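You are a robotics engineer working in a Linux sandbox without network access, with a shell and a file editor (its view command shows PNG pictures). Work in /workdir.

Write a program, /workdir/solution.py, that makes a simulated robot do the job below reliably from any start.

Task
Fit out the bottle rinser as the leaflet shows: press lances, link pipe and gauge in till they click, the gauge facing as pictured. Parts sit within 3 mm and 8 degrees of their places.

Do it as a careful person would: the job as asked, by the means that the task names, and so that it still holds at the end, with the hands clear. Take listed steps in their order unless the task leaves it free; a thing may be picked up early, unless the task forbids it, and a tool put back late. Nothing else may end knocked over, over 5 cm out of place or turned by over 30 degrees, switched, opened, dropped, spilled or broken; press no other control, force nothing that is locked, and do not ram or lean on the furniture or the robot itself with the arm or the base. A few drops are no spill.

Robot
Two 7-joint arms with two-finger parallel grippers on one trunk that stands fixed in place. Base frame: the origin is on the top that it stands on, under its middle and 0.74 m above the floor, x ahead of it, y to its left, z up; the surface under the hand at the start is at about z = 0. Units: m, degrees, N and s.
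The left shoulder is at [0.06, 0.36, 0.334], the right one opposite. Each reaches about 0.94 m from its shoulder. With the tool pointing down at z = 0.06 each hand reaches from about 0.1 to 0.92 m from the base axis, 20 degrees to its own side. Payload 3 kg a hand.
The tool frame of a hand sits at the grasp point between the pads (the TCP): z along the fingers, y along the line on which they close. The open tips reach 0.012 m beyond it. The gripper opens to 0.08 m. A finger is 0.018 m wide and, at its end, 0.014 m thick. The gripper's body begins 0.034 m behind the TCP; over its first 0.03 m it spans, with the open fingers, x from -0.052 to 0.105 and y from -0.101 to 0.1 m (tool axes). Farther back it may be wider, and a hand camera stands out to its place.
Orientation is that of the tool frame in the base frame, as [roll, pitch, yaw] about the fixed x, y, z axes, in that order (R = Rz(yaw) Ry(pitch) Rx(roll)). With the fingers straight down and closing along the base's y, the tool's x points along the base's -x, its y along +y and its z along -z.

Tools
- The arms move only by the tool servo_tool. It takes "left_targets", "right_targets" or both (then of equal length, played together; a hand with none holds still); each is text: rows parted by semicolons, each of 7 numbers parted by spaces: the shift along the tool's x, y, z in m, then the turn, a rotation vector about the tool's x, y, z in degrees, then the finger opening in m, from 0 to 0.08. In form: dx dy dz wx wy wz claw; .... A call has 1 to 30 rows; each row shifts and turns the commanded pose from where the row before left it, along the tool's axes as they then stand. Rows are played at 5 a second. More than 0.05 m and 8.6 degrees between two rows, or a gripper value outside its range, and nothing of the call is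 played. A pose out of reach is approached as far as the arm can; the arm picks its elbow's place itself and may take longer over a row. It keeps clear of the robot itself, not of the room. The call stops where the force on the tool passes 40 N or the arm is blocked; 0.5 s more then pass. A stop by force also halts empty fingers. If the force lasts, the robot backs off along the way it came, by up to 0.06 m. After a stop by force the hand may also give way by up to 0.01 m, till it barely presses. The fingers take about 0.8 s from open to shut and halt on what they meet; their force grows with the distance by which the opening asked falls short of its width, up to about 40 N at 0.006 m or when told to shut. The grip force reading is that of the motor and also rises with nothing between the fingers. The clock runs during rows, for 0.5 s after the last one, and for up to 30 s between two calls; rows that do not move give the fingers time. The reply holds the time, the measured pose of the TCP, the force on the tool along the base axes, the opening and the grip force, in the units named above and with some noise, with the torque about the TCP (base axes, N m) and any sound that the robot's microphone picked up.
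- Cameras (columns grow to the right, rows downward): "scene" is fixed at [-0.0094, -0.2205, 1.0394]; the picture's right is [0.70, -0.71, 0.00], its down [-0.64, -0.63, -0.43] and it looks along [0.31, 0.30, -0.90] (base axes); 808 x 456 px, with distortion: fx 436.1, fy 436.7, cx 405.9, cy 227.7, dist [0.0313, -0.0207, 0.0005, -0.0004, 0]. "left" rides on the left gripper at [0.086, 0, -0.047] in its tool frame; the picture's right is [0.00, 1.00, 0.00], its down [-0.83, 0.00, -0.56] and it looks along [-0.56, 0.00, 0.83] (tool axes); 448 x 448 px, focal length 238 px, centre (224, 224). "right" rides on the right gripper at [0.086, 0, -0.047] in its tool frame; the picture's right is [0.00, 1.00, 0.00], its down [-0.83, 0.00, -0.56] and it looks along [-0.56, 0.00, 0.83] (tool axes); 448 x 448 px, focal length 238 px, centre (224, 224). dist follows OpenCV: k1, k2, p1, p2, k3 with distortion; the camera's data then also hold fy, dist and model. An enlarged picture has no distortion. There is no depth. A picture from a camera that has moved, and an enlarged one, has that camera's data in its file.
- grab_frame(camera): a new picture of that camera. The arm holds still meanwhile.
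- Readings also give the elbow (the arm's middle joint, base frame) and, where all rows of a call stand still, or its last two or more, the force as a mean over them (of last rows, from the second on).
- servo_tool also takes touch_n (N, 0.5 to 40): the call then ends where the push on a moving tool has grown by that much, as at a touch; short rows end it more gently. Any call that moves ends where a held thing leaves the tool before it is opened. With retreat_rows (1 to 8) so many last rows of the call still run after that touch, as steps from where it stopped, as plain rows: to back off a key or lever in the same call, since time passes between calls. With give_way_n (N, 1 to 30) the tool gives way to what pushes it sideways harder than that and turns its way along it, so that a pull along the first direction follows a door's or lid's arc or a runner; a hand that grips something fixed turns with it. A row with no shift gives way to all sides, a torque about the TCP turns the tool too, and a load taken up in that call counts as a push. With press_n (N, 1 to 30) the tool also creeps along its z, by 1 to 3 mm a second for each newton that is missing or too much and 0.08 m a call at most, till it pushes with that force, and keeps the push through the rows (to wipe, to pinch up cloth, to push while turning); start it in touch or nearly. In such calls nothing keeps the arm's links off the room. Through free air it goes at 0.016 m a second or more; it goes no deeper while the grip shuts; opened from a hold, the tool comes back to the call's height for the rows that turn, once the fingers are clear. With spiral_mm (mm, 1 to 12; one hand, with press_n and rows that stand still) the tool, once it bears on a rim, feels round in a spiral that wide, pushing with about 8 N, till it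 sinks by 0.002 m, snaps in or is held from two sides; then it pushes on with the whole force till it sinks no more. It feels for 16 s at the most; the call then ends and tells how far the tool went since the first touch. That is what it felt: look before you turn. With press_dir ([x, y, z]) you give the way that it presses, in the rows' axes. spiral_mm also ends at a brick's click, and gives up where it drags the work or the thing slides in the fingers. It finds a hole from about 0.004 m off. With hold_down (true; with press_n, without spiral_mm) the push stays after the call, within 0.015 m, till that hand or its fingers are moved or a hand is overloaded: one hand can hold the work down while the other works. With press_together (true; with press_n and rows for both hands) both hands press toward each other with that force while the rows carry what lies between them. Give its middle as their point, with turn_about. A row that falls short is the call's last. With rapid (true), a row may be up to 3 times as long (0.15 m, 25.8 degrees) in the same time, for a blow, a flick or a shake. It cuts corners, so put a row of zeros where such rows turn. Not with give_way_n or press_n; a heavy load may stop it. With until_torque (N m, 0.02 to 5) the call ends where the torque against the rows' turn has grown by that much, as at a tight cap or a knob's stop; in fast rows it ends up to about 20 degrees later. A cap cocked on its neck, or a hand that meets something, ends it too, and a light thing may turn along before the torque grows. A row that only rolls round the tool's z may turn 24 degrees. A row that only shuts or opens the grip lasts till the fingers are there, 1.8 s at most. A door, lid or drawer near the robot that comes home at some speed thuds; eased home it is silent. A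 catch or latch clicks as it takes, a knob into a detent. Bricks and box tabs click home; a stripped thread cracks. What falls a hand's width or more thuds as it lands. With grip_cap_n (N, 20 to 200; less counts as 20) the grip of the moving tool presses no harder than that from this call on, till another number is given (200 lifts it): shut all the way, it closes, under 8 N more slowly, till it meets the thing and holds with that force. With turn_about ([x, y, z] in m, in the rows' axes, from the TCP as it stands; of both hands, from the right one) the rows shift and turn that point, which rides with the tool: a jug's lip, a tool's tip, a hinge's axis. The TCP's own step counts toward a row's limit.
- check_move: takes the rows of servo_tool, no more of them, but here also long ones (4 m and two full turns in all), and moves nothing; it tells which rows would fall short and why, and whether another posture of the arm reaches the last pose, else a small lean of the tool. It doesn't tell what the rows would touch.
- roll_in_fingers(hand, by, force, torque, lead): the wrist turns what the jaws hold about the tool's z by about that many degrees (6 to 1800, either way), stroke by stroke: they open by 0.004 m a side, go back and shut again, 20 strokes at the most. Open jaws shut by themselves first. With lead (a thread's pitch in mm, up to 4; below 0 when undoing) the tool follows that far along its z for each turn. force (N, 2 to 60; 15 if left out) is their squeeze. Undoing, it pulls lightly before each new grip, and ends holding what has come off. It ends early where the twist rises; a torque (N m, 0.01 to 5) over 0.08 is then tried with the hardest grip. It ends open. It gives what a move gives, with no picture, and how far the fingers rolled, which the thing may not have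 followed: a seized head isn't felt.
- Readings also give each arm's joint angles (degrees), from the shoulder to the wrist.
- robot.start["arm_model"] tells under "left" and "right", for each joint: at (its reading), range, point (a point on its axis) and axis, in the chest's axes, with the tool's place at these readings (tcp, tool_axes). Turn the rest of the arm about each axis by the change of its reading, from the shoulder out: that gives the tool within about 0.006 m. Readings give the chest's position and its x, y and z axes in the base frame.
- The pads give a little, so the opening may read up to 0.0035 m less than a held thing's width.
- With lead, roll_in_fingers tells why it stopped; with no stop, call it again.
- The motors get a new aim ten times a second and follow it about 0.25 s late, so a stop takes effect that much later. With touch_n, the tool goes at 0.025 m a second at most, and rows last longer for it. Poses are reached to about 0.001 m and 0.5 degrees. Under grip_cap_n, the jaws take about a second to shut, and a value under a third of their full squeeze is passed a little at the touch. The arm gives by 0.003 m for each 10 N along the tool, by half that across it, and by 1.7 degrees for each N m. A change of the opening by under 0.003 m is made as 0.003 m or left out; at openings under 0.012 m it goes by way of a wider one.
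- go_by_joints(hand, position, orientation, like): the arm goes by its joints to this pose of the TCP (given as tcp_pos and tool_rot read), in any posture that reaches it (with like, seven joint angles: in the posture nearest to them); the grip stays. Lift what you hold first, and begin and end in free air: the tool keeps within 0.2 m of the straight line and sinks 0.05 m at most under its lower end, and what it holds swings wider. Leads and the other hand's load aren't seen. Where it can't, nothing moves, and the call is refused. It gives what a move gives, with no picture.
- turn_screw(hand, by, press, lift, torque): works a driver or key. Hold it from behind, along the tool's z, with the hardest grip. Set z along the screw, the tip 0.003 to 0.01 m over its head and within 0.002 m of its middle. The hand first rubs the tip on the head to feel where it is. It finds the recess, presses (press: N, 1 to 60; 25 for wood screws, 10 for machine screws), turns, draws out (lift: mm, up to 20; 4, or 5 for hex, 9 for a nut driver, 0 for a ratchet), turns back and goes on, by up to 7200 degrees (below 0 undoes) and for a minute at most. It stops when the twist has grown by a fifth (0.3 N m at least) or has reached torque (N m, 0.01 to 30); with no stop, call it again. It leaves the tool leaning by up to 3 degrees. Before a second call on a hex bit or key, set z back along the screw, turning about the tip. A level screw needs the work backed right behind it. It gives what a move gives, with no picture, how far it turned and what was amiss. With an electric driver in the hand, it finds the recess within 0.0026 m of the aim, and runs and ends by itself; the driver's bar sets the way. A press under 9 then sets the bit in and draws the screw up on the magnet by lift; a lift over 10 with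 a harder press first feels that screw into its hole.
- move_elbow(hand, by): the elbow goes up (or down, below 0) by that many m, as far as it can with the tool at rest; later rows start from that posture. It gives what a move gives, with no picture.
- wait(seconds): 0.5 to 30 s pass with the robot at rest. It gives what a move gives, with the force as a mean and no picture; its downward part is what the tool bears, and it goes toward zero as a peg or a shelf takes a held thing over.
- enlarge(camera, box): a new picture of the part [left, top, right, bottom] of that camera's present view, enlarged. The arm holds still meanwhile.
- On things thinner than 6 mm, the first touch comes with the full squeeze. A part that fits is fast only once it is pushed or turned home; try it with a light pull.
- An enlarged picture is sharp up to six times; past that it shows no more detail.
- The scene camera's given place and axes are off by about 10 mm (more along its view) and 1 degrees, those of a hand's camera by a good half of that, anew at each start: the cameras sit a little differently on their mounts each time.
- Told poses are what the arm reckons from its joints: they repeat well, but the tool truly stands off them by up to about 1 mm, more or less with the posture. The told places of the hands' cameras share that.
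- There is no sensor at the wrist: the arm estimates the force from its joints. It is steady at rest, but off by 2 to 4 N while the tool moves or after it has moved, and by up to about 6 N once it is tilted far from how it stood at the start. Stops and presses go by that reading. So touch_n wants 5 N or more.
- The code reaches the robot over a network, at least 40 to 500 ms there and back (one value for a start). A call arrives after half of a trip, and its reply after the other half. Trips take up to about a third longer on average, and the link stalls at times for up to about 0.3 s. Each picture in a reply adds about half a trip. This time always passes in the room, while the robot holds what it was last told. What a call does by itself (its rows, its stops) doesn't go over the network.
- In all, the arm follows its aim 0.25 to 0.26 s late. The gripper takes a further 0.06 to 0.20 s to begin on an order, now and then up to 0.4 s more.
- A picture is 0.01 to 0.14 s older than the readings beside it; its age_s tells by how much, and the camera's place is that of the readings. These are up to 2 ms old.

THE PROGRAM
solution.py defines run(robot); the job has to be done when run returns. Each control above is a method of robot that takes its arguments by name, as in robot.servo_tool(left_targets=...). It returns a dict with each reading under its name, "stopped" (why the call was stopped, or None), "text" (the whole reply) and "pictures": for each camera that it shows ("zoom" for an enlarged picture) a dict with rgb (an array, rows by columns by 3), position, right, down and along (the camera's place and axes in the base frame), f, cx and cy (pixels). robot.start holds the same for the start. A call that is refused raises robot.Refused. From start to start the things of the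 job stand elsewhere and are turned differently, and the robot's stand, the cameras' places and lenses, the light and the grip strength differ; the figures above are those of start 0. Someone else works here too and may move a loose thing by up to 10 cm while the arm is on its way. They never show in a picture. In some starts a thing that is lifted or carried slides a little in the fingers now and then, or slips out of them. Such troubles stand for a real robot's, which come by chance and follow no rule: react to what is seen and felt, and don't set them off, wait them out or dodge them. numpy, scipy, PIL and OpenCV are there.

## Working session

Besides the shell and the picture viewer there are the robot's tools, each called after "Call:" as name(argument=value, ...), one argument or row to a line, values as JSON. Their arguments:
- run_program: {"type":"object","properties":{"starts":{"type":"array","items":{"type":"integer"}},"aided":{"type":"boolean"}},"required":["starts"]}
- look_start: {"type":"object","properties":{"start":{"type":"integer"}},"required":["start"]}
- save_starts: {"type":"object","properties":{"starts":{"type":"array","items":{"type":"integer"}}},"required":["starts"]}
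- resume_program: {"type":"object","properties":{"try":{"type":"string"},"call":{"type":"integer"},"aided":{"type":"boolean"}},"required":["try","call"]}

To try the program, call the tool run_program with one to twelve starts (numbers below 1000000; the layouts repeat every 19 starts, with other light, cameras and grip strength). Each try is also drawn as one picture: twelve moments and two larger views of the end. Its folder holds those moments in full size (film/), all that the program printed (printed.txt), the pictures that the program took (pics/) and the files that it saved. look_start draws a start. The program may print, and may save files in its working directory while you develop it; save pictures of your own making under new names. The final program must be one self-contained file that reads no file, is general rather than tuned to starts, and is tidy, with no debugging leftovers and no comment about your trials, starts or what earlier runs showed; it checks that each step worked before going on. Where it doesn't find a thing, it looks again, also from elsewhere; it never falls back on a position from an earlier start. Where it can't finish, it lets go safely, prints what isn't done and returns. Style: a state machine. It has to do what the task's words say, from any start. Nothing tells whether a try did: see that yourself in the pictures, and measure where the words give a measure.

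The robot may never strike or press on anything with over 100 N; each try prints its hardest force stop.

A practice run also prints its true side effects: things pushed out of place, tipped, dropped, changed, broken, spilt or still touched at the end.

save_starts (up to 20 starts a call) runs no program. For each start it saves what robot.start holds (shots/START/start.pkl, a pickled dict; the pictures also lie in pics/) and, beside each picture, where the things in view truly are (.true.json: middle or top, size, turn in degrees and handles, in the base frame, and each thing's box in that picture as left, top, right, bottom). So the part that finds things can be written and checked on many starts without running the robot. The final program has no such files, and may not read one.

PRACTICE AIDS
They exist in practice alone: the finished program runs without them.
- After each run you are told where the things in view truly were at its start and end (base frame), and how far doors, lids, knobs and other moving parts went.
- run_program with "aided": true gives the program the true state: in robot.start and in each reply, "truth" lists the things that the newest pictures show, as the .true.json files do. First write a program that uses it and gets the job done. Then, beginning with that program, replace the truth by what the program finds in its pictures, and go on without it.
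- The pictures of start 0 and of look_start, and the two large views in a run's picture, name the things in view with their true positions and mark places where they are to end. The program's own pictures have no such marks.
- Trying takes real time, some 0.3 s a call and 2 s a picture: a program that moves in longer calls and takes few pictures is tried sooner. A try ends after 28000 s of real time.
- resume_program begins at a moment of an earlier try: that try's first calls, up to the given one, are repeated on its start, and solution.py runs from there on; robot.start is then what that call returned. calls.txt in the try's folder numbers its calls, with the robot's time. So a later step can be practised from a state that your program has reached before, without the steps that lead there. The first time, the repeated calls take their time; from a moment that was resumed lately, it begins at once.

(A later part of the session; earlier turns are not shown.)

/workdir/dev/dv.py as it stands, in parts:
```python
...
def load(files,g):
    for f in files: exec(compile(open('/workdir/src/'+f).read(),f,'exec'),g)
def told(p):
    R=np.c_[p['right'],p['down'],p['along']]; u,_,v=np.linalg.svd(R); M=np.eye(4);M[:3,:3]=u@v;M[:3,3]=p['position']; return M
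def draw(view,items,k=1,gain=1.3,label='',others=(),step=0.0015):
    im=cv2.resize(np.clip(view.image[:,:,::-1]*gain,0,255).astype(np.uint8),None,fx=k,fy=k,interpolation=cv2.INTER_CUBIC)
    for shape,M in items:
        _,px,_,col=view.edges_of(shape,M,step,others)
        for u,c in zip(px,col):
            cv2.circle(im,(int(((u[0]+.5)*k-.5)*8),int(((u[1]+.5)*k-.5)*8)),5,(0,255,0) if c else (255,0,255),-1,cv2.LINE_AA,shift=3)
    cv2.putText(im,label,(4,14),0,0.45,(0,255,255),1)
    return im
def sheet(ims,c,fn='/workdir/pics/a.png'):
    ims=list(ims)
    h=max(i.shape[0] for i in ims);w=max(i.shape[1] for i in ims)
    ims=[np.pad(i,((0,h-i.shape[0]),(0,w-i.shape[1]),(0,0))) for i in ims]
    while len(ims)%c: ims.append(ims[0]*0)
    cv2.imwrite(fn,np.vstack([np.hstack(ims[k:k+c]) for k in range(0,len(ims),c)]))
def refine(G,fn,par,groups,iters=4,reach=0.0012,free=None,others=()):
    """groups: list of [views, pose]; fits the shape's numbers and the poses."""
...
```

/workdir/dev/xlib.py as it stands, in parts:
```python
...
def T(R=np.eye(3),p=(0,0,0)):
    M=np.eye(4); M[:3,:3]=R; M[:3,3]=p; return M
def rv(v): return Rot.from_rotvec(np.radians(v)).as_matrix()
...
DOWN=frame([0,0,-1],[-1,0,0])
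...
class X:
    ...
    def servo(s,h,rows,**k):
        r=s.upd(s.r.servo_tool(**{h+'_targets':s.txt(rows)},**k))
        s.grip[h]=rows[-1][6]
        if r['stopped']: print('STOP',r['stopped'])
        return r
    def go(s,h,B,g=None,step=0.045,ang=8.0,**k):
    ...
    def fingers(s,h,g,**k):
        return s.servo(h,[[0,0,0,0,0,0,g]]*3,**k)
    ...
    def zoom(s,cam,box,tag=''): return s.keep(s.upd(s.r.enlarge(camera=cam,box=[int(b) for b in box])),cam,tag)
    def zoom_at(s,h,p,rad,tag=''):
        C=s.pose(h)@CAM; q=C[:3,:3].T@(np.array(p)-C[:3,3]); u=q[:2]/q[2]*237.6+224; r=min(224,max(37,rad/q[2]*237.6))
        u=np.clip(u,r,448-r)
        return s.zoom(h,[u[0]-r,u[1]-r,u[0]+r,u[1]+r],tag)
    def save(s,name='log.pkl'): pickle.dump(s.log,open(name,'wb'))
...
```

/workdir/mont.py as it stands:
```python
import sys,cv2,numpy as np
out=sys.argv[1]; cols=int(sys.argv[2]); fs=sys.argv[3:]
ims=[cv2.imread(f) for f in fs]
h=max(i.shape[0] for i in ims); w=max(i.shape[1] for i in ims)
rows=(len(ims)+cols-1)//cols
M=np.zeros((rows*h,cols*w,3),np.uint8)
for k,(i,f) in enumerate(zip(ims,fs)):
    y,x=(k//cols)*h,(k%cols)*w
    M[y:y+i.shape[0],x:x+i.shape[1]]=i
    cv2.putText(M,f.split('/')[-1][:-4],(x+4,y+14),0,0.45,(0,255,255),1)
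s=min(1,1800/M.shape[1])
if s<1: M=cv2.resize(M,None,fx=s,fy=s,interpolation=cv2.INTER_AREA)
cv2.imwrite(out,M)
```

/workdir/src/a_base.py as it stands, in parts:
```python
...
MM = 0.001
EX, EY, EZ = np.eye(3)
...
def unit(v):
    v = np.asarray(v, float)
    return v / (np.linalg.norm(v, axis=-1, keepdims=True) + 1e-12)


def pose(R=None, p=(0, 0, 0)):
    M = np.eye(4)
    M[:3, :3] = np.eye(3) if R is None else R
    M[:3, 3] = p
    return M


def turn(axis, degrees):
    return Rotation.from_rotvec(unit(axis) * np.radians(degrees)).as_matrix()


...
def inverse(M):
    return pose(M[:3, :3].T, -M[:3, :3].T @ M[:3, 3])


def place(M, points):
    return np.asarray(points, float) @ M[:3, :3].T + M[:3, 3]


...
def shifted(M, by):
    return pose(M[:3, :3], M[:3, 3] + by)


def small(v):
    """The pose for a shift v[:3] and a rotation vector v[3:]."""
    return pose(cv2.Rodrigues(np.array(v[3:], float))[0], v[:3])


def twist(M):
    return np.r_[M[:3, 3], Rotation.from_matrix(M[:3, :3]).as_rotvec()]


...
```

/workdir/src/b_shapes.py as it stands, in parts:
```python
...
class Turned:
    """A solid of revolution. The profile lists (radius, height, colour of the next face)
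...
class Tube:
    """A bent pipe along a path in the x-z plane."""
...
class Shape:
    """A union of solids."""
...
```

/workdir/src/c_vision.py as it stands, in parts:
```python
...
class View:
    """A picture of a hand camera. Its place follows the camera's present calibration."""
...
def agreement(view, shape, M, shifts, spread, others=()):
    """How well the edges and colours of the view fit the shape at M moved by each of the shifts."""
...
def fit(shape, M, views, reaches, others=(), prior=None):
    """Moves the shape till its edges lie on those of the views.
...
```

```bash
cd /workdir; cat > dev/cal4.py <<'E'
from dv import *
load(['a_base.py','b_shapes.py','c_vision.py'],globals())
from scipy.optimize import least_squares
L=pickle.load(open('runs/005_start6/log2.pkl','rb'))
def pan(ro=10.2,ri=5.25,rc=6.7,h=18,dc=1.8):
    S0=[[31,-78],[31,0],[31,78],[-31,-30],[-31,30],[-31,78]]
    return Shape(*[Turned([(ri,-h,'dark'),(ro,-h,'plain'),(ro,0,'plain'),(rc,0,'plain'),(ri,-dc,'dark')],at=(x,y,0)) for x,y in S0])
PAN=pan();res=[]
for i,p in enumerate(L):
    if p['tag']!='pan': continue
    v=View(p,told(p),np.eye(4)); M=pose(p=[0.381,0,0.054])
    g=np.arange(-16,17,1.5)*MM; sh=np.array([[a,b,0] for a in g for b in g])
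    best=max(((s.max(),z,s.argmax()) for z in(-.008,-.004,0,.004,.008) for s in [agreement(v,PAN,shifted(M,[0,0,z]),sh,MM)[0]]))
    M=shifted(M,sh[best[2]]+[0,0,best[1]])
    M,met,info=fit(PAN,M,[v],np.array([3,2,1.5,1,1,.7])*MM)
    print(i,p['cam'],round(best[0],2),round(met,2),M[:3,3]*1000,np.degrees(twist(M)[3:]))
    res.append((p,M,info))
NOM=pose(np.c_[[0,1,0],unit([-0.827,0,-0.5622]),unit([-0.5622,0,0.827])],[0.086,0,-0.047])
for mode in('cam','tool'):
  for hands in(['right'],['left'],['left','right']):
   for fs in (0,1):
    rr=[r for r in res if r[0]['cam'] in hands]
    def f(x,raw=False):
        P=pose(p=[0.381,0,0.054])@small(x[:6]); out=[]
        for p,M,info in rr:
            d=x[7:13] if p['cam']=='right' else x[13:19]
            base=told(p) if mode=='cam' else p['T'+p['cam']]@NOM
            rel=inverse(told(p))@M; rel[:3,3]*=1+x[6]*fs
            W=base@small(d)@rel
            out.append(np.r_[(W[:3,3]-P[:3,3])*1000,np.degrees(twist(inverse(P)@W)[3:])])
        if raw: return np.array(out)
        return np.r_[(np.array(out)/[.3,.3,.3,.2,.2,.1]).ravel(),x[7:10]/.01,x[10:13]/.015,x[13:16]/.01,x[16:19]/.015,x[6]]
    s=least_squares(f,np.zeros(19)); o=f(s.x,True)
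    print(mode,hands,'scale',round(s.x[6],4),'rms',np.sqrt((o**2).mean(0)).round(2),'pan',(s.x[:3]*1000).round(1),np.degrees(s.x[3:6]).round(2),'R',(s.x[7:10]*1000).round(1),np.degrees(s.x[10:13]).round(2),'L',(s.x[13:16]*1000).round(1),np.degrees(s.x[16:19]).round(2))
E
time python3 dev/cal4.py
```

```text
0 right 0.73 0.96 [374.5253   2.3827  47.3616] [ 0.1145  0.0461 -0.0414]
1 right 0.66 0.98 [373.6707   2.0663  47.5423] [ 0.2296 -0.0188 -0.048 ]
2 right 0.68 0.97 [372.1174   0.4084  47.8375] [ 0.2942  0.1393 -0.0165]
3 right 0.71 0.97 [372.3668   1.6554  47.531 ] [ 0.295  -0.4786 -0.0473]
4 right 0.73 0.96 [377.5607   0.6028  47.3644] [-0.028  -0.2674  0.0079]
5 right 0.72 0.97 [377.8043  -1.4929  47.4826] [-0.2474 -0.1844 -0.0258]
6 right 0.72 0.98 [375.9456   2.2614  47.375 ] [ 0.1831 -0.2613  0.0046]
15 left 0.69 0.95 [371.6449  -2.6591  50.1551] [0.0481 0.3322 0.4987]
16 left 0.78 0.97 [375.734   -4.1528  49.2846] [-0.1225  0.098   0.4673]
17 left 0.74 0.97 [379.2258  -2.6062  49.4434] [-0.0212 -0.159   0.4069]
18 left 0.66 0.96 [372.2056  -3.9199  51.031 ] [ 0.1993 -0.3049  0.424 ]
19 left 0.59 0.97 [370.8359   0.5539  49.1212] [0.0559 0.1823 0.4749]
20 left 0.64 0.96 [372.165    4.2036  49.0871] [0.1244 0.0458 0.4002]
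21 left 0.66 0.97 [372.3289  -2.7337  49.2591] [-0.1455  0.1616  0.4338]
cam ['right'] scale 0.0 rms [0.06 0.09 0.15 0.05 0.15 0.02] pan [-6.  -0.6 -1.1] [ 0.03 -0.01  0.07] R [-2.5  2.6 -5.1] [ 0.22 -0.08 -0.14] L [0. 0. 0.] [0. 0. 0.]
cam ['right'] scale -0.0019 rms [0.06 0.09 0.14 0.05 0.15 0.02] pan [-6.  -0.6 -1.1] [ 0.03 -0.01  0.07] R [-2.5  2.7 -4.8] [ 0.23 -0.08 -0.14] L [0. 0. 0.] [0. 0. 0.]
cam ['left'] scale 0.0 rms [0.1  0.09 0.16 0.06 0.19 0.03] pan [-5.4  0.8 -1.4] [ 0.05 -0.02  0.07] R [-0.  0.  0.] [-0.  0.  0.] L [ 3.8  4.2 -1.3] [-0.11 -0.09  0.37]
cam ['left'] scale -0.005 rms [0.09 0.1  0.12 0.05 0.19 0.03] pan [-5.3  0.8 -1.2] [ 0.05 -0.02  0.07] R [ 0.  0. -0.] [ 0. -0.  0.] L [ 3.8  4.3 -0.5] [-0.11 -0.09  0.37]
cam ['left', 'right'] scale -0.0 rms [0.37 0.5  0.16 0.06 0.17 0.03] pan [-5.7  0.1 -1.3] [ 0.04 -0.02  0.08] R [-2.1  2.7 -5. ] [ 0.2  -0.08 -0.14] L [ 3.4  4.1 -1.5] [-0.09 -0.09  0.37]
cam ['left', 'right'] scale -0.0035 rms [0.37 0.5  0.14 0.06 0.17 0.03] pan [-5.7  0.1 -1.1] [ 0.04 -0.02  0.08] R [-2.1  2.8 -4.3] [ 0.2  -0.08 -0.15] L [ 3.4  4.2 -0.9] [-0.09 -0.09  0.36]
tool ['right'] scale 0.0 rms [0.09 0.07 0.15 0.06 0.15 0.03] pan [-4.9 -0.1 -0.3] [-0.04  0.04  0.2 ] R [-2.7  3.4 -5.8] [ 0.24 -0.04 -0.23] L [0. 0. 0.] [0. 0. 0.]
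tool ['right'] scale -0.0009 rms [0.09 0.07 0.15 0.06 0.15 0.03] pan [-4.9 -0.1 -0.3] [-0.04  0.04  0.2 ] R [-2.7  3.4 -5.7] [ 0.24 -0.04 -0.24] L [0. 0. 0.] [0. 0. 0.]
tool ['left'] scale 0.0 rms [0.07 0.1  0.12 0.07 0.19 0.03] pan [-4.9  0.2 -0.8] [ 0.03 -0.02  0.2 ] R [-0.  0.  0.] [ 0. -0.  0.] L [ 3.4  4.4 -1.1] [-0.13 -0.03  0.3 ]
tool ['left'] scale -0.0044 rms [0.05 0.1  0.08 0.07 0.19 0.03] pan [-4.9  0.2 -0.7] [ 0.03 -0.02  0.2 ] R [-0. -0.  0.] [ 0. -0.  0.] L [ 3.4  4.5 -0.3] [-0.13 -0.03  0.3 ]
tool ['left', 'right'] scale 0.0 rms [0.11 0.11 0.14 0.07 0.18 0.03] pan [-4.9  0.1 -0.6] [-0.    0.01  0.2 ] R [-2.7  3.2 -5.6] [ 0.21 -0.02 -0.23] L [ 3.4  4.6 -1.3] [-0.11 -0.04  0.29]
tool ['left', 'right'] scale -0.0026 rms [0.11 0.11 0.13 0.07 0.18 0.03] pan [-4.9  0.1 -0.5] [-0.01  0.01  0.2 ] R [-2.7  3.3 -5.1] [ 0.22 -0.02 -0.23] L [ 3.4  4.7 -0.8] [-0.1  -0.04  0.29]
real	0m4.296s
user	0m4.425s
sys	0m0.072s
```

```bash
cd /workdir; cat > dev/cal5.py <<'E'
from dv import *
load(['a_base.py','b_shapes.py','c_vision.py'],globals())
L=pickle.load(open('runs/005_start6/log2.pkl','rb'));L4=pickle.load(open('runs/004_start6/log2.pkl','rb'))
NOM=pose(np.c_[[0,1,0],unit([-0.827,0,-0.5622]),unit([-0.5622,0,0.827])],[0.086,0,-0.047])
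MT={'right':NOM@small(np.r_[-2.7e-3,3.2e-3,-5.6e-3,np.radians([.21,-.02,-.23])]),'left':NOM@small(np.r_[3.4e-3,4.6e-3,-1.3e-3,np.radians([-.11,-.04,.29])])}
def views(tag,LL): return [View(p,p['T'+p['cam']],MT[p['cam']]) for p in LL if p['tag'].startswith(tag)]
def lance(rc,hc,ch,rt,z1,z2,z3,r3):
    return Shape(Turned([(0,0,'blue'),(rc,0,'blue'),(rc,hc-ch,'blue'),(rc-ch,hc,'blue'),(rt,hc,'steel'),(rt,z1,'brass'),(rt,z2,'brass'),(r3,z3,'brass'),(0,z3,'')]))
def link(rs,ls,cs,rc,hc,rt,zb,rb,w):
    a=np.linspace(0,np.pi/2,6); arc=[(w-rb+rb*np.cos(t),0,zb-rb+rb*np.sin(t)) for t in a]
    path=[(w,0,hc-4)]+arc+[(-x,y,z) for x,y,z in arc[::-1]]+[(-w,0,hc-4)]
    return Shape(Tube(path,rt,'red'),*[Turned([(0,-ls,'red'),(rs-cs,-ls,'red'),(rs,cs-ls,'red'),(rs,0,'red'),(rc,0,'red'),(rc,hc,'red'),(0,hc,'')],at=(s*w,0,0)) for s in(-1,1)])
def gauge(rs,ls,cs,rc,zc,rd,tb,tf,ch):
    return Shape(Turned([(0,-ls,'brass'),(rs-cs,-ls,'brass'),(rs,cs-ls,'brass'),(rs,0,'brass'),(rc,0,'brass'),(rc,14,''),(0,14,'')]),
      Turned([(0,-tb,'black'),(rd-ch,-tb,'black'),(rd,ch-tb,'black'),(rd,tf,'dial'),(0,tf,'')],at=(0,0,zc),axis=EY))
def cup(rh,rf,hf,r1,z1,z2,ro,H,ri,z3,r4,z4):
    return Shape(Turned([(rh,0,'white'),(rf,0,'white'),(rf,hf,'white'),(r1,z1,'white'),(ro,z2,'white'),(ro,H,'white'),(ri,H,'white'),(ri,z3,'white'),(r4,z4,'white'),(rh,z4,'white')]))
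def centred(sh,R,c): return pose(R,np.array(c)-R@sh.middle)
which=sys.argv[1]
if which=='lance':
    fn=lance;par=dict(rc=9,hc=17,ch=1.2,rt=4,z1=70,z2=77,z3=83,r3=1.3)
    vs=views('lance',L); groups=[[[vs[0]]+views('link',L)[1:],pose(p=[.286,.175,.025])],[[vs[1]]+views('lance',L4),pose(p=[.426,.175,.025])]]
if which=='link':
    fn=link;par=dict(rs=4.8,ls=16,cs=1,rc=8.5,hc=11,rt=6.5,zb=33,rb=9,w=30)
    groups=[[views('link',L)+views('link',L4),centred(fn(**par),turn(EZ,98)@turn(EX,-95),[.246,.171,.019])]]
if which=='gauge':
    fn=gauge;par=dict(rs=4.8,ls=16,cs=1,rc=7,zc=36,rd=24,tb=10,tf=11,ch=1.5)
    groups=[[views('gauge',L)+views('gauge',L4),centred(fn(**par),turn(EZ,120)@turn(EX,-90)@turn(EY,180),[.276,.017,.021])]]
if which=='cup':
    fn=cup;par=dict(rh=4.6,rf=11,hf=10,r1=17,z1=12,z2=28,ro=25,H=40,ri=22,z3=29,r4=14,z4=14)
    groups=[[views('cup',L),pose(p=[.241,-.183,.01])],[views('cup top',L4),pose(p=[.345,-.278,.01])],[views('cup side',L4),pose(p=[.486,-.16,.01])]]
sh=fn(**par)
for g in groups:
    c=[fit(sh,M,g[0],np.array([6,4,3,2,1.5,1])*MM) for M in ([g[1],centred(sh,turn(EZ,180)@g[1][:3,:3],place(g[1],sh.middle))] if which in('link','gauge') else [g[1]])]
    g[1],met,_=max(c,key=lambda t:t[1]); print(met)
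par=refine(globals(),fn,par,groups,iters=6,reach=0.002)
par=refine(globals(),fn,par,groups,iters=2,reach=0.0008)
sh=fn(**par)
for g in groups: print(g[1][:3], fit(sh,g[1],g[0],[.0007])[1])
sheet([draw(v,[(sh,g[1])],1) for g in groups for v in g[0]][:4],4,f'pics/{which}.png')
E
for w in lance link gauge cup; do echo == $w; python3 dev/cal5.py $w | tail -n +5; done; python3 mont.py pics/a.png 1 pics/{lance,link,gauge,cup}.png
```

```text
== lance
2 mad px 0.23 {'rc': 8.99, 'hc': 16.62, 'ch': 1.54, 'rt': 3.97, 'z1': 70.18, 'z2': 76.66, 'z3': 83.08, 'r3': 0.82}
3 mad px 0.21 {'rc': 8.97, 'hc': 16.54, 'ch': 1.48, 'rt': 3.97, 'z1': 70.19, 'z2': 76.72, 'z3': 83.16, 'r3': 0.53}
4 mad px 0.22 {'rc': 8.97, 'hc': 16.47, 'ch': 1.45, 'rt': 3.97, 'z1': 70.17, 'z2': 76.75, 'z3': 83.19, 'r3': 0.25}
5 mad px 0.21 {'rc': 8.96, 'hc': 16.43, 'ch': 1.4, 'rt': 3.97, 'z1': 70.18, 'z2': 76.73, 'z3': 83.2, 'r3': 0.14}
0 mad px 0.20 {'rc': 8.97, 'hc': 16.42, 'ch': 1.4, 'rt': 3.97, 'z1': 70.17, 'z2': 76.75, 'z3': 83.22, 'r3': 0.08}
1 mad px 0.20 {'rc': 8.97, 'hc': 16.41, 'ch': 1.4, 'rt': 3.97, 'z1': 70.17, 'z2': 76.76, 'z3': 83.22, 'r3': 0.06}
[[ 1.     -0.0013 -0.0026  0.2862]
 [ 0.0012  0.9998 -0.0189  0.1755]
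 [ 0.0027  0.0188  0.9998  0.0274]] 0.94601333
[[ 0.9993  0.036  -0.003   0.4263]
 [-0.036   0.9993  0.0018  0.1756]
 [ 0.0031 -0.0016  1.      0.0275]] 0.9321253
== link
3 mad px 1.30 {'rs': 5.01, 'ls': 16.4, 'cs': 0.99, 'rc': 8.26, 'hc': 11.34, 'rt': 6.46, 'zb': 31.82, 'rb': 7.08, 'w': 29.88}
4 mad px 1.26 {'rs': 5.0, 'ls': 16.58, 'cs': 1.0, 'rc': 8.27, 'hc': 11.32, 'rt': 6.49, 'zb': 31.34, 'rb': 7.1, 'w': 29.88}
5 mad px 1.35 {'rs': 4.99, 'ls': 16.69, 'cs': 0.99, 'rc': 8.28, 'hc': 11.29, 'rt': 6.51, 'zb': 30.86, 'rb': 7.03, 'w': 29.88}
0 mad px 0.71 {'rs': 5.0, 'ls': 16.79, 'cs': 0.97, 'rc': 8.27, 'hc': 11.23, 'rt': 6.43, 'zb': 30.73, 'rb': 6.6, 'w': 29.88}
1 mad px 0.64 {'rs': 5.0, 'ls': 16.84, 'cs': 0.98, 'rc': 8.26, 'hc': 11.21, 'rt': 6.41, 'zb': 30.6, 'rb': 6.31, 'w': 29.88}
[[ 0.1493 -0.2555  0.9552  0.2348]
 [-0.9888 -0.0428  0.1431  0.1685]
 [ 0.0044 -0.9659 -0.259   0.019 ]] 0.6195307
== gauge
3 mad px 0.43 {'rs': 4.82, 'ls': 16.74, 'cs': 0.66, 'rc': 7.14, 'zc': 34.93, 'rd': 23.97, 'tb': 10.66, 'tf': 10.0, 'ch': 1.63}
4 mad px 0.40 {'rs': 4.83, 'ls': 16.87, 'cs': 0.69, 'rc': 7.15, 'zc': 34.81, 'rd': 23.98, 'tb': 10.63, 'tf': 10.07, 'ch': 1.69}
5 mad px 0.40 {'rs': 4.84, 'ls': 16.93, 'cs': 0.74, 'rc': 7.16, 'zc': 34.77, 'rd': 23.98, 'tb': 10.65, 'tf': 10.05, 'ch': 1.7}
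0 mad px 0.30 {'rs': 4.84, 'ls': 16.91, 'cs': 0.77, 'rc': 7.13, 'zc': 34.82, 'rd': 23.97, 'tb': 10.68, 'tf': 10.03, 'ch': 1.68}
1 mad px 0.29 {'rs': 4.85, 'ls': 16.92, 'cs': 0.8, 'rc': 7.13, 'zc': 34.83, 'rd': 23.97, 'tb': 10.72, 'tf': 9.99, 'ch': 1.67}
[[ 0.5075 -0.0061  0.8616  0.259 ]
 [-0.8616  0.001   0.5075  0.0067]
 [-0.0039 -1.     -0.0048  0.0213]] 0.8323558
== cup
1 mad px 0.15 {'rh': 4.5, 'rf': 9.95, 'hf': 10.0, 'r1': 16.85, 'z1': 11.83, 'z2': 27.77, 'ro': 24.83, 'H': 39.7, 'ri': 21.75, 'z3': 29.0, 'r4': 14.0, 'z4': 14.86}
2 mad px 0.13 {'rh': 4.5, 'rf': 9.96, 'hf': 10.0, 'r1': 16.82, 'z1': 11.78, 'z2': 27.75, 'ro': 24.83, 'H': 39.67, 'ri': 21.75, 'z3': 29.0, 'r4': 14.0, 'z4': 14.83}
3 mad px 0.13 {'rh': 4.5, 'rf': 9.96, 'hf': 10.0, 'r1': 16.82, 'z1': 11.77, 'z2': 27.75, 'ro': 24.83, 'H': 39.67, 'ri': 21.75, 'z3': 29.0, 'r4': 14.0, 'z4': 14.82}
4 mad px 0.13 {'rh': 4.49, 'rf': 9.96, 'hf': 10.0, 'r1': 16.81, 'z1': 11.77, 'z2': 27.74, 'ro': 24.83, 'H': 39.66, 'ri': 21.75, 'z3': 29.0, 'r4': 14.0, 'z4': 14.82}
5 mad px 0.13 {'rh': 4.5, 'rf': 9.96, 'hf': 10.0, 'r1': 16.81, 'z1': 11.77, 'z2': 27.74, 'ro': 24.83, 'H': 39.66, 'ri': 21.75, 'z3': 29.0, 'r4': 14.0, 'z4': 14.82}
0 mad px 0.14 {'rh': 4.5, 'rf': 9.96, 'hf': 10.05, 'r1': 16.83, 'z1': 11.78, 'z2': 27.74, 'ro': 24.82, 'H': 39.66, 'ri': 21.75, 'z3': 29.0, 'r4': 14.0, 'z4': 14.82}
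1 mad px 0.14 {'rh': 4.5, 'rf': 9.96, 'hf': 10.12, 'r1': 16.83, 'z1': 11.78, 'z2': 27.74, 'ro': 24.82, 'H': 39.66, 'ri': 21.75, 'z3': 29.0, 'r4': 14.0, 'z4': 14.82}
[[ 0.9925 -0.122   0.001   0.2409]
 [ 0.122   0.9925  0.0013 -0.182 ]
 [-0.0011 -0.0012  1.      0.0112]] 0.9898961
[[ 1.      0.0014 -0.0004  0.3449]
 [-0.0014  1.     -0.0071 -0.277 ]
 [ 0.0004  0.0071  1.      0.0119]] 1.0
[[ 0.9987  0.0506 -0.004   0.4852]
 [-0.0506  0.9987  0.0024 -0.1598]
 [ 0.0041 -0.0022  1.      0.0114]] 0.974044
```

View /workdir/pics/a.png

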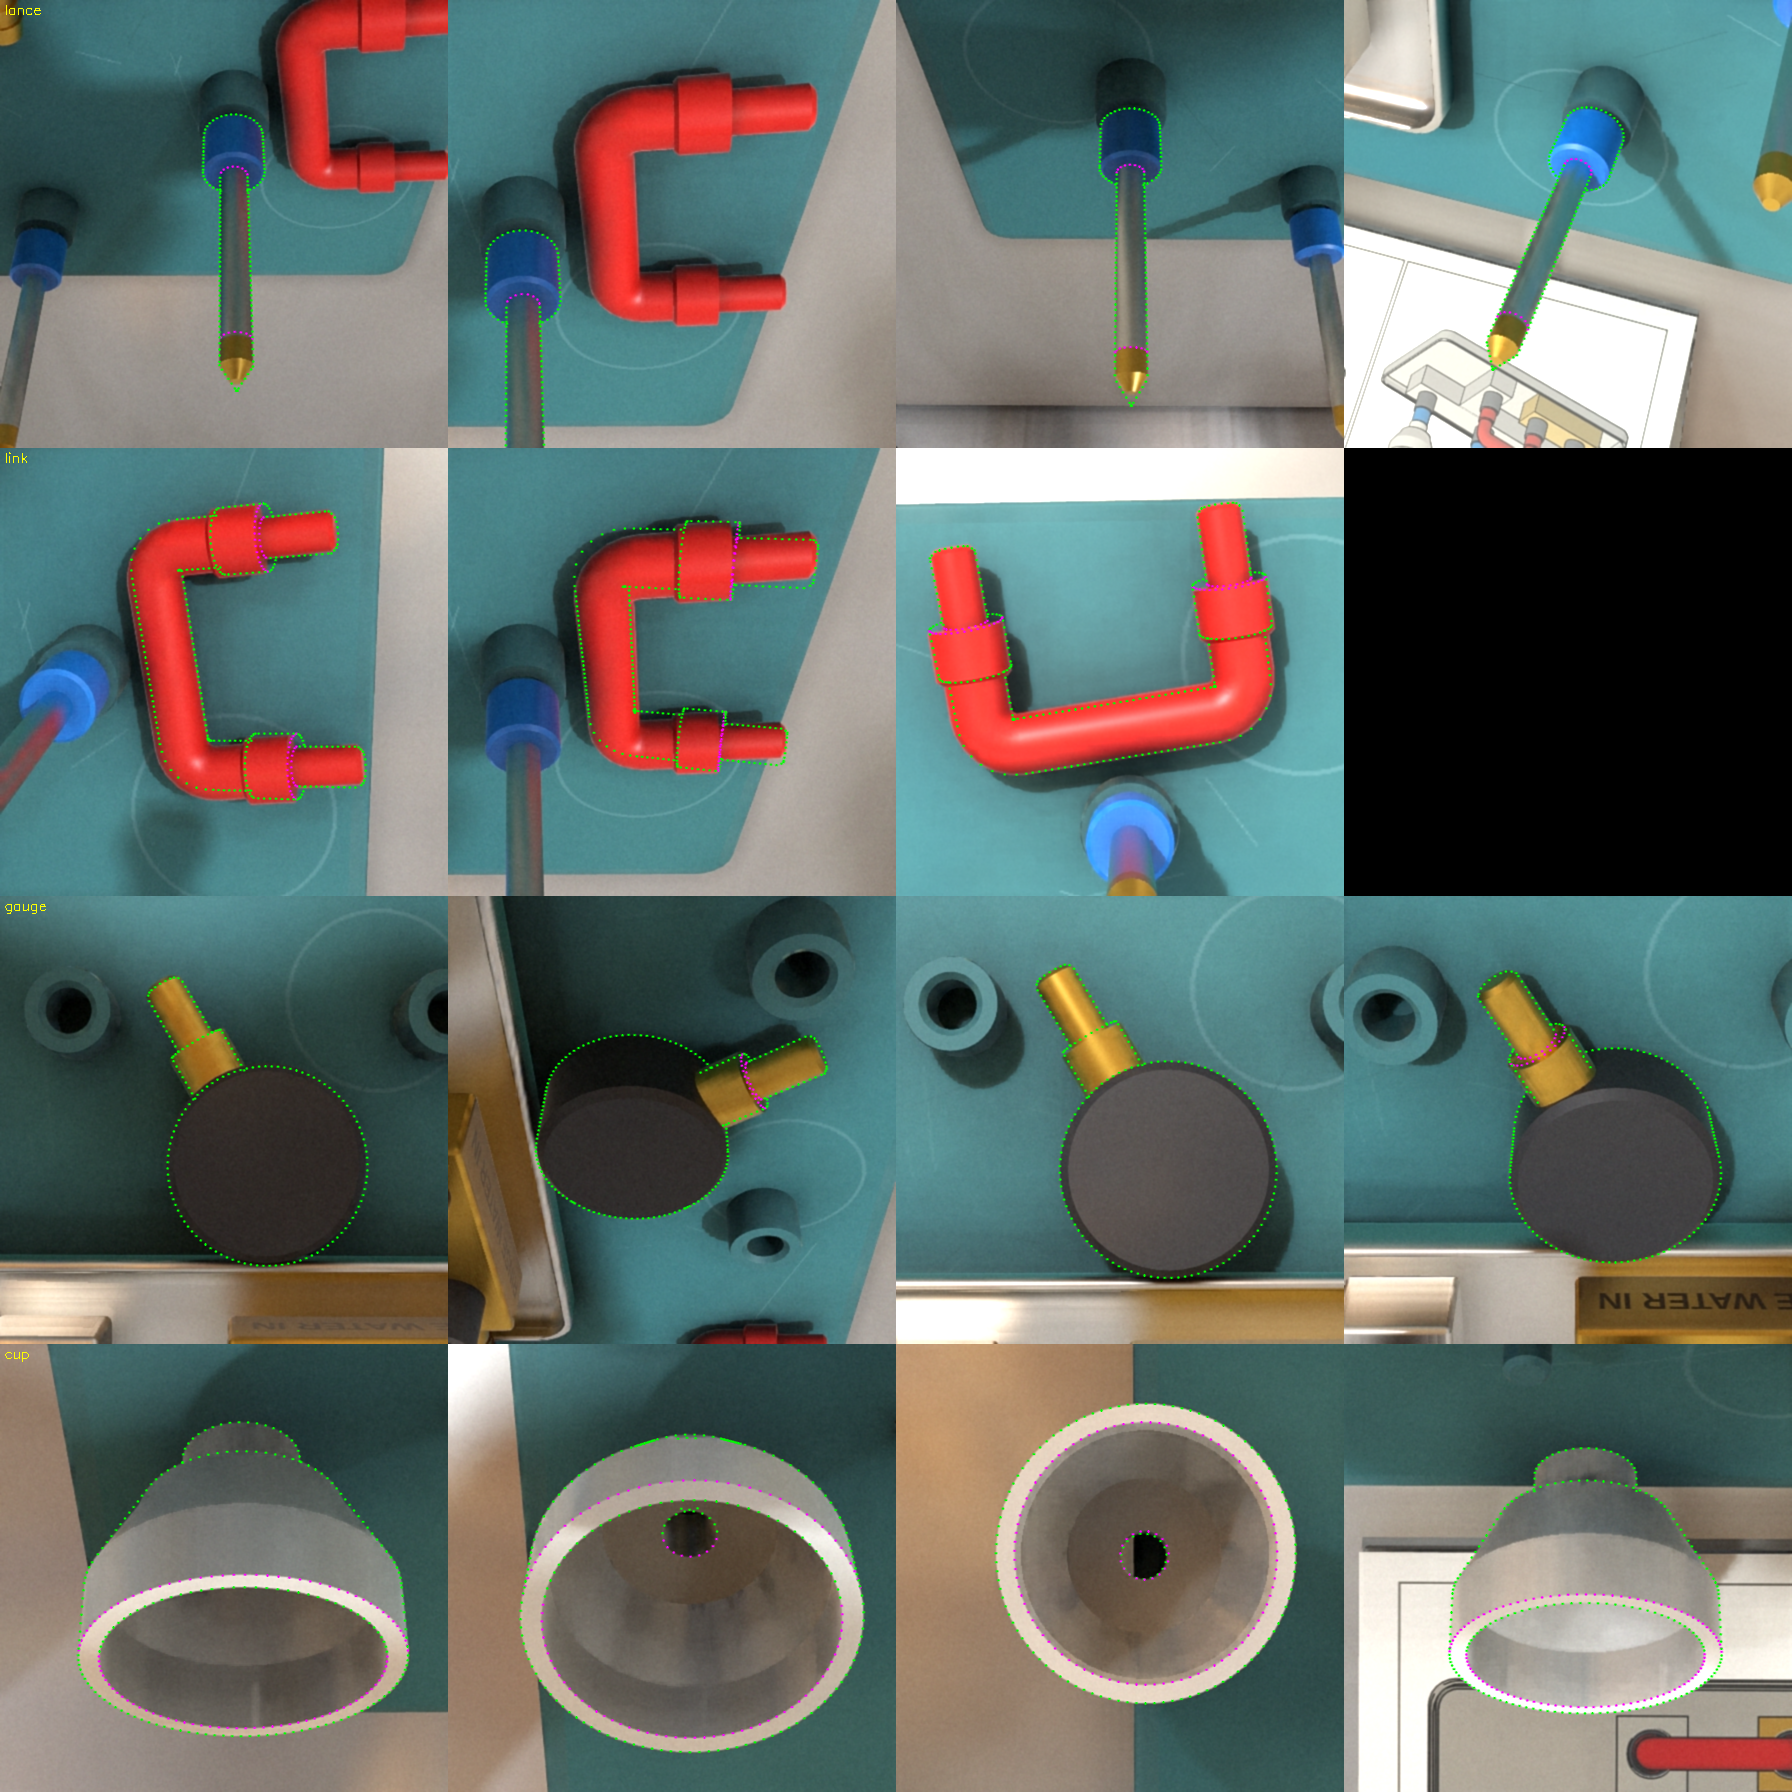

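```bash
cd /workdir; python3 - <<'E'
s=open('dev/cal5.py').read()
s=s.replace("groups=[[views('link',L)+views('link',L4),centred(fn(**par),turn(EZ,98)@turn(EX,-95),[.246,.171,.019])]]","groups=[[[v],centred(fn(**par),turn(EZ,98)@turn(EX,-95),[.246,.171,.019])] for v in views('link',L)+views('link',L4)]")
s=s.replace("par=dict(rs=4.8,ls=16,cs=1,rc=8.5,hc=11,rt=6.5,zb=33,rb=9,w=30)","par=dict(rs=4.9,ls=17,cs=1,rc=8.5,hc=11,rt=6.8,zb=32,rb=10,w=30)")
s=s.replace("g[1],met,_=max(c,key=lambda t:t[1]); print(met)","c+=[fit(sh,M@pose(turn(EX,a)),g[0],np.array([6,4,3,2,1.5,1,1,1])*MM) for M,_,_ in c[:] for a in(-20,-10,10,20)];g[1],met,_=max(c,key=lambda t:t[1]); print(met)")
open('dev/cal5.py','w').write(s)
E
python3 dev/cal5.py link
```

```text
0.5826039
0.6158304
0.58939695
0 mad px 1.20 {'rs': 5.02, 'ls': 16.58, 'cs': 0.73, 'rc': 8.5, 'hc': 11.22, 'rt': 7.13, 'zb': 31.38, 'rb': 8.47, 'w': 30.08}
1 mad px 0.84 {'rs': 5.03, 'ls': 16.66, 'cs': 0.58, 'rc': 8.5, 'hc': 11.27, 'rt': 7.19, 'zb': 31.03, 'rb': 7.79, 'w': 30.11}
2 mad px 0.65 {'rs': 5.03, 'ls': 16.74, 'cs': 0.53, 'rc': 8.51, 'hc': 11.26, 'rt': 7.18, 'zb': 30.79, 'rb': 7.61, 'w': 30.14}
3 mad px 0.64 {'rs': 5.04, 'ls': 16.88, 'cs': 0.6, 'rc': 8.53, 'hc': 11.27, 'rt': 7.15, 'zb': 30.39, 'rb': 7.83, 'w': 30.17}
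4 mad px 0.61 {'rs': 5.04, 'ls': 17.0, 'cs': 0.63, 'rc': 8.54, 'hc': 11.27, 'rt': 7.13, 'zb': 30.09, 'rb': 7.86, 'w': 30.19}
5 mad px 0.60 {'rs': 5.03, 'ls': 17.14, 'cs': 0.74, 'rc': 8.54, 'hc': 11.27, 'rt': 7.11, 'zb': 29.76, 'rb': 7.95, 'w': 30.19}
0 mad px 0.45 {'rs': 5.03, 'ls': 17.23, 'cs': 0.8, 'rc': 8.55, 'hc': 11.33, 'rt': 7.09, 'zb': 29.54, 'rb': 8.11, 'w': 30.21}
1 mad px 0.40 {'rs': 5.03, 'ls': 17.31, 'cs': 0.86, 'rc': 8.55, 'hc': 11.33, 'rt': 7.08, 'zb': 29.42, 'rb': 8.03, 'w': 30.19}
[[ 0.1656 -0.1699  0.9715  0.2362]
 [-0.9822  0.0602  0.1779  0.1705]
 [-0.0887 -0.9836 -0.1569  0.0127]] 0.83399147
[[ 0.1684 -0.1044  0.9802  0.2341]
 [-0.9854  0.0053  0.1699  0.1719]
 [-0.0229 -0.9945 -0.102   0.0153]] 0.8212444
[[ 0.1481 -0.1863  0.9713  0.235 ]
 [-0.989  -0.0296  0.1451  0.1685]
 [ 0.0017 -0.982  -0.1886  0.0178]] 0.8659306
```

```bash
cd /workdir; cat >> dev/cal5.py <<'E'
sheet([draw(groups[k][0][0],[(sh,groups[k][1])],2,1.1) for k in(0,2)],2)
E
python3 dev/cal5.py link >/dev/null
```

```text
(no output)
```

View /workdir/pics/a.png

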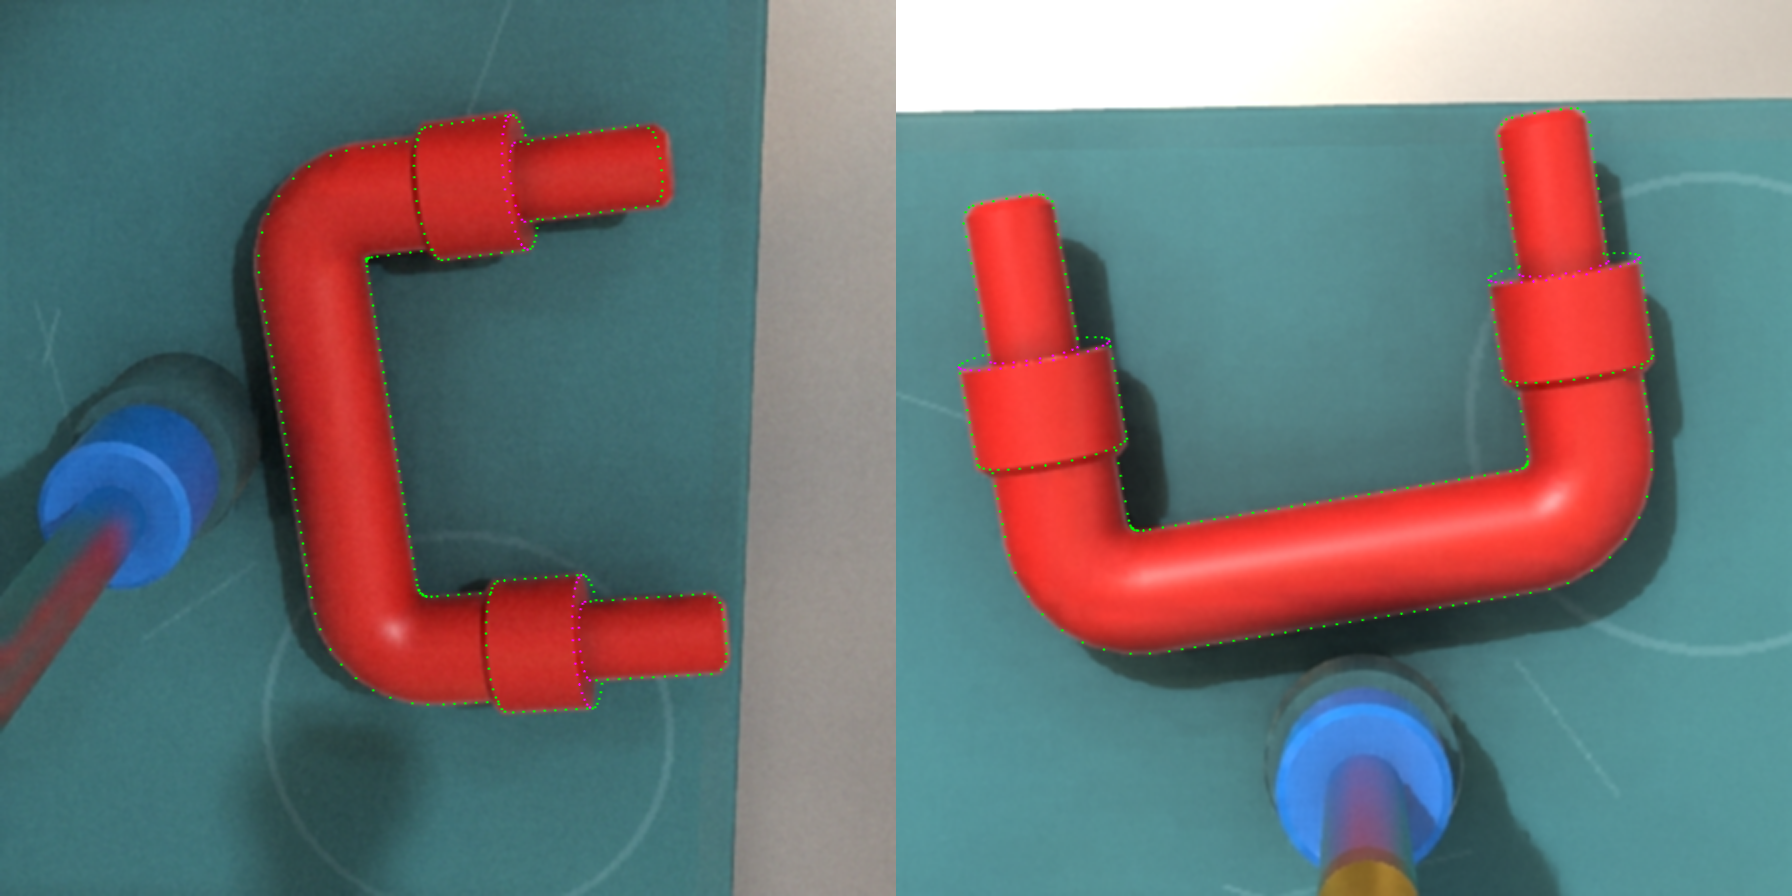

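```bash
cd /workdir; sed -i "s/rs=4.9,ls=17,cs=1,rc=8.5,hc=11,rt=6.8,zb=32,rb=10,w=30/rs=5,ls=17,cs=1,rc=8.5,hc=11,rt=7,zb=28.5,rb=8,w=30/" dev/cal5.py; python3 dev/cal5.py link | tail -11;  sed -i "s/groups=\[\[\[v\],centred(fn(\*\*par),turn(EZ,98)@turn(EX,-95),\[.246,.171,.019\])\] for v in views('link',L)+views('link',L4)\]/groups=[[views('link',L)+views('link',L4),centred(fn(**par),turn(EZ,98)@turn(EX,-95),[.246,.171,.019])]]/; \$d" dev/cal5.py;  python3 dev/cal5.py link | tail -5
```

```text
0 mad px 0.26 {'rs': 5.0, 'ls': 18.06, 'cs': 1.26, 'rc': 8.49, 'hc': 11.21, 'rt': 6.95, 'zb': 28.1, 'rb': 8.38, 'w': 30.11}
1 mad px 0.26 {'rs': 5.0, 'ls': 18.07, 'cs': 1.26, 'rc': 8.49, 'hc': 11.21, 'rt': 6.95, 'zb': 28.1, 'rb': 8.4, 'w': 30.12}
[[ 0.1504 -0.0893  0.9846  0.2361]
 [-0.9885  0.0024  0.1512  0.1694]
 [-0.0159 -0.996  -0.0879  0.0173]] 0.9446721
[[ 0.1474 -0.08    0.9858  0.2355]
 [-0.989  -0.0002  0.1479  0.1706]
 [-0.0116 -0.9968 -0.0792  0.0168]] 0.9840547
[[ 0.1473 -0.0768  0.9861  0.2356]
 [-0.9891 -0.0165  0.1465  0.1686]
 [ 0.005  -0.9969 -0.0784  0.0181]] 0.9835391
0 mad px 0.45 {'rs': 4.96, 'ls': 17.94, 'cs': 1.21, 'rc': 8.33, 'hc': 11.17, 'rt': 6.83, 'zb': 27.85, 'rb': 8.22, 'w': 29.98}
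1 mad px 0.42 {'rs': 4.95, 'ls': 17.93, 'cs': 1.2, 'rc': 8.33, 'hc': 11.17, 'rt': 6.83, 'zb': 27.86, 'rb': 8.2, 'w': 29.98}
[[ 0.1499 -0.0892  0.9847  0.2361]
 [-0.9887 -0.008   0.1498  0.1688]
 [-0.0055 -0.996  -0.0894  0.0191]] 0.9109052
```

```bash
cd /workdir; cat > dev/e1.py <<'E'
def run(robot):
    x=X(robot)
    def still(h,n=2,**k): return x.servo(h,[[0]*6+[x.grip[h]]]*n,**k)
    def show(h,tag):
        r=x.last; t=[l for l in r['text'].split('\n') if not any(l.startswith(a) for a in('left_','right_','chest','clock'))]
        print('>>',tag,'t',r['clock'],r[h+'_tcp_pos'],r[h+'_tool_rot'],'F',r[h+'_wrist_force'],'M',r[h+'_wrist_torque'],'w',r[h+'_gripper_width'],'g',r[h+'_grasp_force'],t,[k for k in r if k not in robot.start],r['stopped'])
    def exact(h,B,**k):
        x.go(h,B,**k); still(h); x.go(h,B); still(h)
    h='left'
    x.go('right',T(DOWN,[0.4,-0.42,0.35]))
    x.go(h,T(DOWN,[0.426,0.175,0.2]),g=0.03)
    exact(h,T(DOWN,[0.426,0.175,0.080])); show(h,'at')
    x.zoom(h,[124,130,324,330],'pre')
    x.fingers(h,0.0); show(h,'grip'); still(h,4); show(h,'grip2')
    x.go(h,T(DOWN,[0.426,0.175,0.15])); show(h,'lift')
    x.zoom(h,[124,130,324,330],'held')
    exact(h,T(DOWN,[0.407,0.078,0.130])); show(h,'over')
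    x.zoom(h,[124,130,324,330],'over')
    for i in range(14):
        x.servo(h,[[0,0,0.002,0,0,0,0]]+[[0]*7]*2); show(h,'down%d'%i)
        if x.last['stopped']: break
    x.zoom(h,[124,130,324,330],'in')
    x.fingers(h,0.03); show(h,'open')
    x.zoom(h,[124,130,324,330],'free')
    x.go(h,T(DOWN,[0.407,0.078,0.2]))
    # second lance with press_n
    x.go(h,T(DOWN,[0.356,0.23,0.2])); exact(h,T(DOWN,[0.356,0.23,0.080]))
    x.fingers(h,0.0); still(h,3); x.go(h,T(DOWN,[0.356,0.23,0.2]))
    Rg=rv([0,0,-45])@DOWN
    x.go(h,T(Rg,[0.407+0.003,0.0,0.2])); exact(h,T(Rg,[0.407+0.003,0.0,0.128])); show(h,'over')
    x.servo(h,[[0,0,0.002,0,0,0,0]]*10,touch_n=6); show(h,'touch')
    still(h,5,press_n=28,spiral_mm=5); show(h,'spiral')
    still(h,10,press_n=30); show(h,'press')
    x.zoom(h,[124,130,324,330],'in')
    x.fingers(h,0.03); show(h,'open')
    x.go(h,T(Rg,[0.407,0.0,0.22]))
    print(robot.check_move(left_targets='0 0 -0.1 0 0 0 0.03; 0 0 0 0 0 200 0.03; -0.9 0 0 0 0 0 0.03'))
    x.go(h,T(DOWN,[0.4,0.42,0.35]))
    h='right'
    x.go(h,T(DOWN,[0.345,-0.278,0.15]),g=0.07); exact(h,T(DOWN,[0.345,-0.278,0.048]))
    x.fingers(h,0.0,grip_cap_n=20); still(h,3); show(h,'cup')
    x.zoom(h,[104,130,344,370],'cup')
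    x.go(h,T(DOWN,[0.345,-0.278,0.2])); x.go(h,T(DOWN,[0.407,0,0.2])); exact(h,T(DOWN,[0.407,0,0.178]))
    x.zoom(h,[104,130,344,370],'cup')
    x.servo(h,[[0,0,0.005,0,0,0,0]]*16,touch_n=6); show(h,'cup touch')
    x.zoom(h,[104,130,344,370],'cup')
    x.fingers(h,0.065); show(h,'open'); x.go(h,T(DOWN,[0.407,0,0.22]))
    x.zoom_at(h,[0.407,0.04,0.09],0.08)
    r=robot.go_by_joints(hand=h,position=[0.4,-0.3,0.3],orientation=[180,0,180]); print(r['text'])
    x.save()
E
cat dev/xlib.py dev/e1.py > solution.py
```

```text
(no output)
```

Call:
run_program(
  starts=[6],
  aided=true,
)

```text
start 6: the program ran to its end; ended at 116 s after 76 calls; force stops 0; side effects: none; picture: runs/006_start6/film.png
truly, at the start (base frame, m): neck cup middle [0.486, -0.16, 0.03], turned 1.0 degrees; neck cup middle [0.345, -0.278, 0.03], turned -42.0 degrees; neck cup middle [0.241, -0.183, 0.03], turned 26.0 degrees; spray lance middle [0.426, 0.175, 0.059], turned -90.0 degrees; spray lance middle [0.356, 0.23, 0.059], turned -90.0 degrees; spray lance middle [0.286, 0.175, 0.059], turned -90.0 degrees; link pipe middle [0.246, 0.171, 0.019], turned 98.0 degrees; rinser gauge middle [0.276, 0.017, 0.021], turned 120.0 degrees; rinser leaflet middle [0.621, 0.0, 0.133], turned -90.0 degrees; rinser pan middle [0.381, 0.006, 0.032], turned -90.0 degrees; teal work board middle [0.351, 0.0, 0.013], turned -90.0 degrees
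truly, at the end (base frame, m): neck cup middle [0.486, -0.16, 0.03], turned 1.0 degrees; neck cup middle [0.406, 0.0, 0.09], turned -43.0 degrees; neck cup middle [0.241, -0.183, 0.03], turned 26.0 degrees; spray lance middle [0.406, 0.078, 0.086], turned -90.0 degrees; spray lance middle [0.406, 0.0, 0.085], turned -131.0 degrees; spray lance middle [0.286, 0.175, 0.059], turned -90.0 degrees; link pipe middle [0.246, 0.171, 0.019], turned 98.0 degrees; rinser gauge middle [0.277, 0.017, 0.021], turned 120.0 degrees; rinser pan middle [0.38, 0.006, 0.032], turned -90.0 degrees; teal work board middle [0.351, 0.0, 0.013], turned -90.0 degrees; rinser leaflet middle [0.621, 0.0, 0.133], turned -90.0 degrees
ght joints allow a turn about the tool's z of"] None
go right [ 0.345 -0.278  0.2  ] err mm [-0.4 -0.1  1.3] deg 9.923856404458752e-15 q [-7.2, -37.0, 29.4, 171.6, 25.0, 44.4, -1.4] pics []
go right [0.407 0.    0.2  ] err mm [ 1.1 -0.5 -1.2] deg 0.10000736613927587 q [-14.6, 6.8, 60.3, 136.1, -9.1, 40.9, 52.4] pics []
go right [0.407 0.    0.178] err mm [ 0.5 -0.4  0.4] deg 0.40002946455710786 q [-12.1, 10.7, 57.5, 136.6, -14.7, 38.5, 56.9] pics []
go right [0.407 0.    0.178] err mm [-0.3  0.5  0.5] deg 0.10000736613927587 q [-12.1, 10.7, 57.6, 136.6, -14.7, 38.5, 56.5] pics []
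STOP stopped in row 16 (right hand): the force on the tool changed by as much as was asked; the commanded pose now lies on the row's line, as far along as the tool got
>> cup touch t 110.5 [0.4065, 0.0008, 0.1069] [180.0, 0.1, -179.8] F [2.6, -0.6, -0.5] M [0.06, 0.28, 0.16] w 0.0482 g 21.2 ["right joints allow a turn about the tool's z of: [60.0, -300.0]", "stopped in row 16 (right hand): the force on the tool changed by as much as was asked; the commanded pose now lies on the row's line, as far along as the tool got"] ["right joints allow a turn about the tool's z of", 'stopped in row 16 (right hand)'] stopped in row 16 (right hand): the force on the tool changed by as much as was asked; the commanded pose now lies on the row's line, as far along as the tool got
>> open t 112.3 [0.4065, 0.0008, 0.107] [180.0, 0.1, -179.8] F [2.6, -0.6, -0.5] M [0.07, 0.29, 0.17] w 0.0653 g 0.1 ["right joints allow a turn about the tool's z of: [60.0, -300.0]"] ['left_mean force', 'right_mean force', "right joints allow a turn about the tool's z of"] None
go right [0.407 0.    0.22 ] err mm [-0.2 -0.9  0.4] deg 0.14143176455583614 q [-14.2, 1.6, 60.2, 135.7, -2.0, 43.4, 47.3] pics []
clock: 116.2
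left_tcp_pos: [0.3994, 0.4195, 0.3486]
left_tool_rot: [-180.0, 0.2, 179.9]
left_wrist_force: [1.1, -1.8, -1.2]
left_wrist_torque: [0.28, -0.07, -0.01]
left_gripper_width: 0.03
left_grasp_force: 0.1
left_joint angles: [-2.7, -38.1, -6.5, 151.5, -4.4, 66.3, -6.2]
left_elbow: [-0.071, 0.3631, 0.633]
right_tcp_pos: [0.4001, -0.3004, 0.2997]
right_tool_rot: [179.9, 0.2, -179.9]
right_wrist_force: [0.5, -1.2, -0.4]
right_wrist_torque: [0.18, 0.24, -0.04]
right_gripper_width: 0.0653
right_grasp_force: 0.1
right_joint angles: [-6.2, -36.0, 15.8, 156.7, 10.9, 58.6, 0.9]
right_elbow: [-0.0591, -0.325, 0.636]
chest position: [0.0, -0.0, 0.3339]
chest axes: [[1.0, -0.0001, 0.0], [0.0001, 1.0, 0.0], [0.0, 0.0, 1.0]]
```

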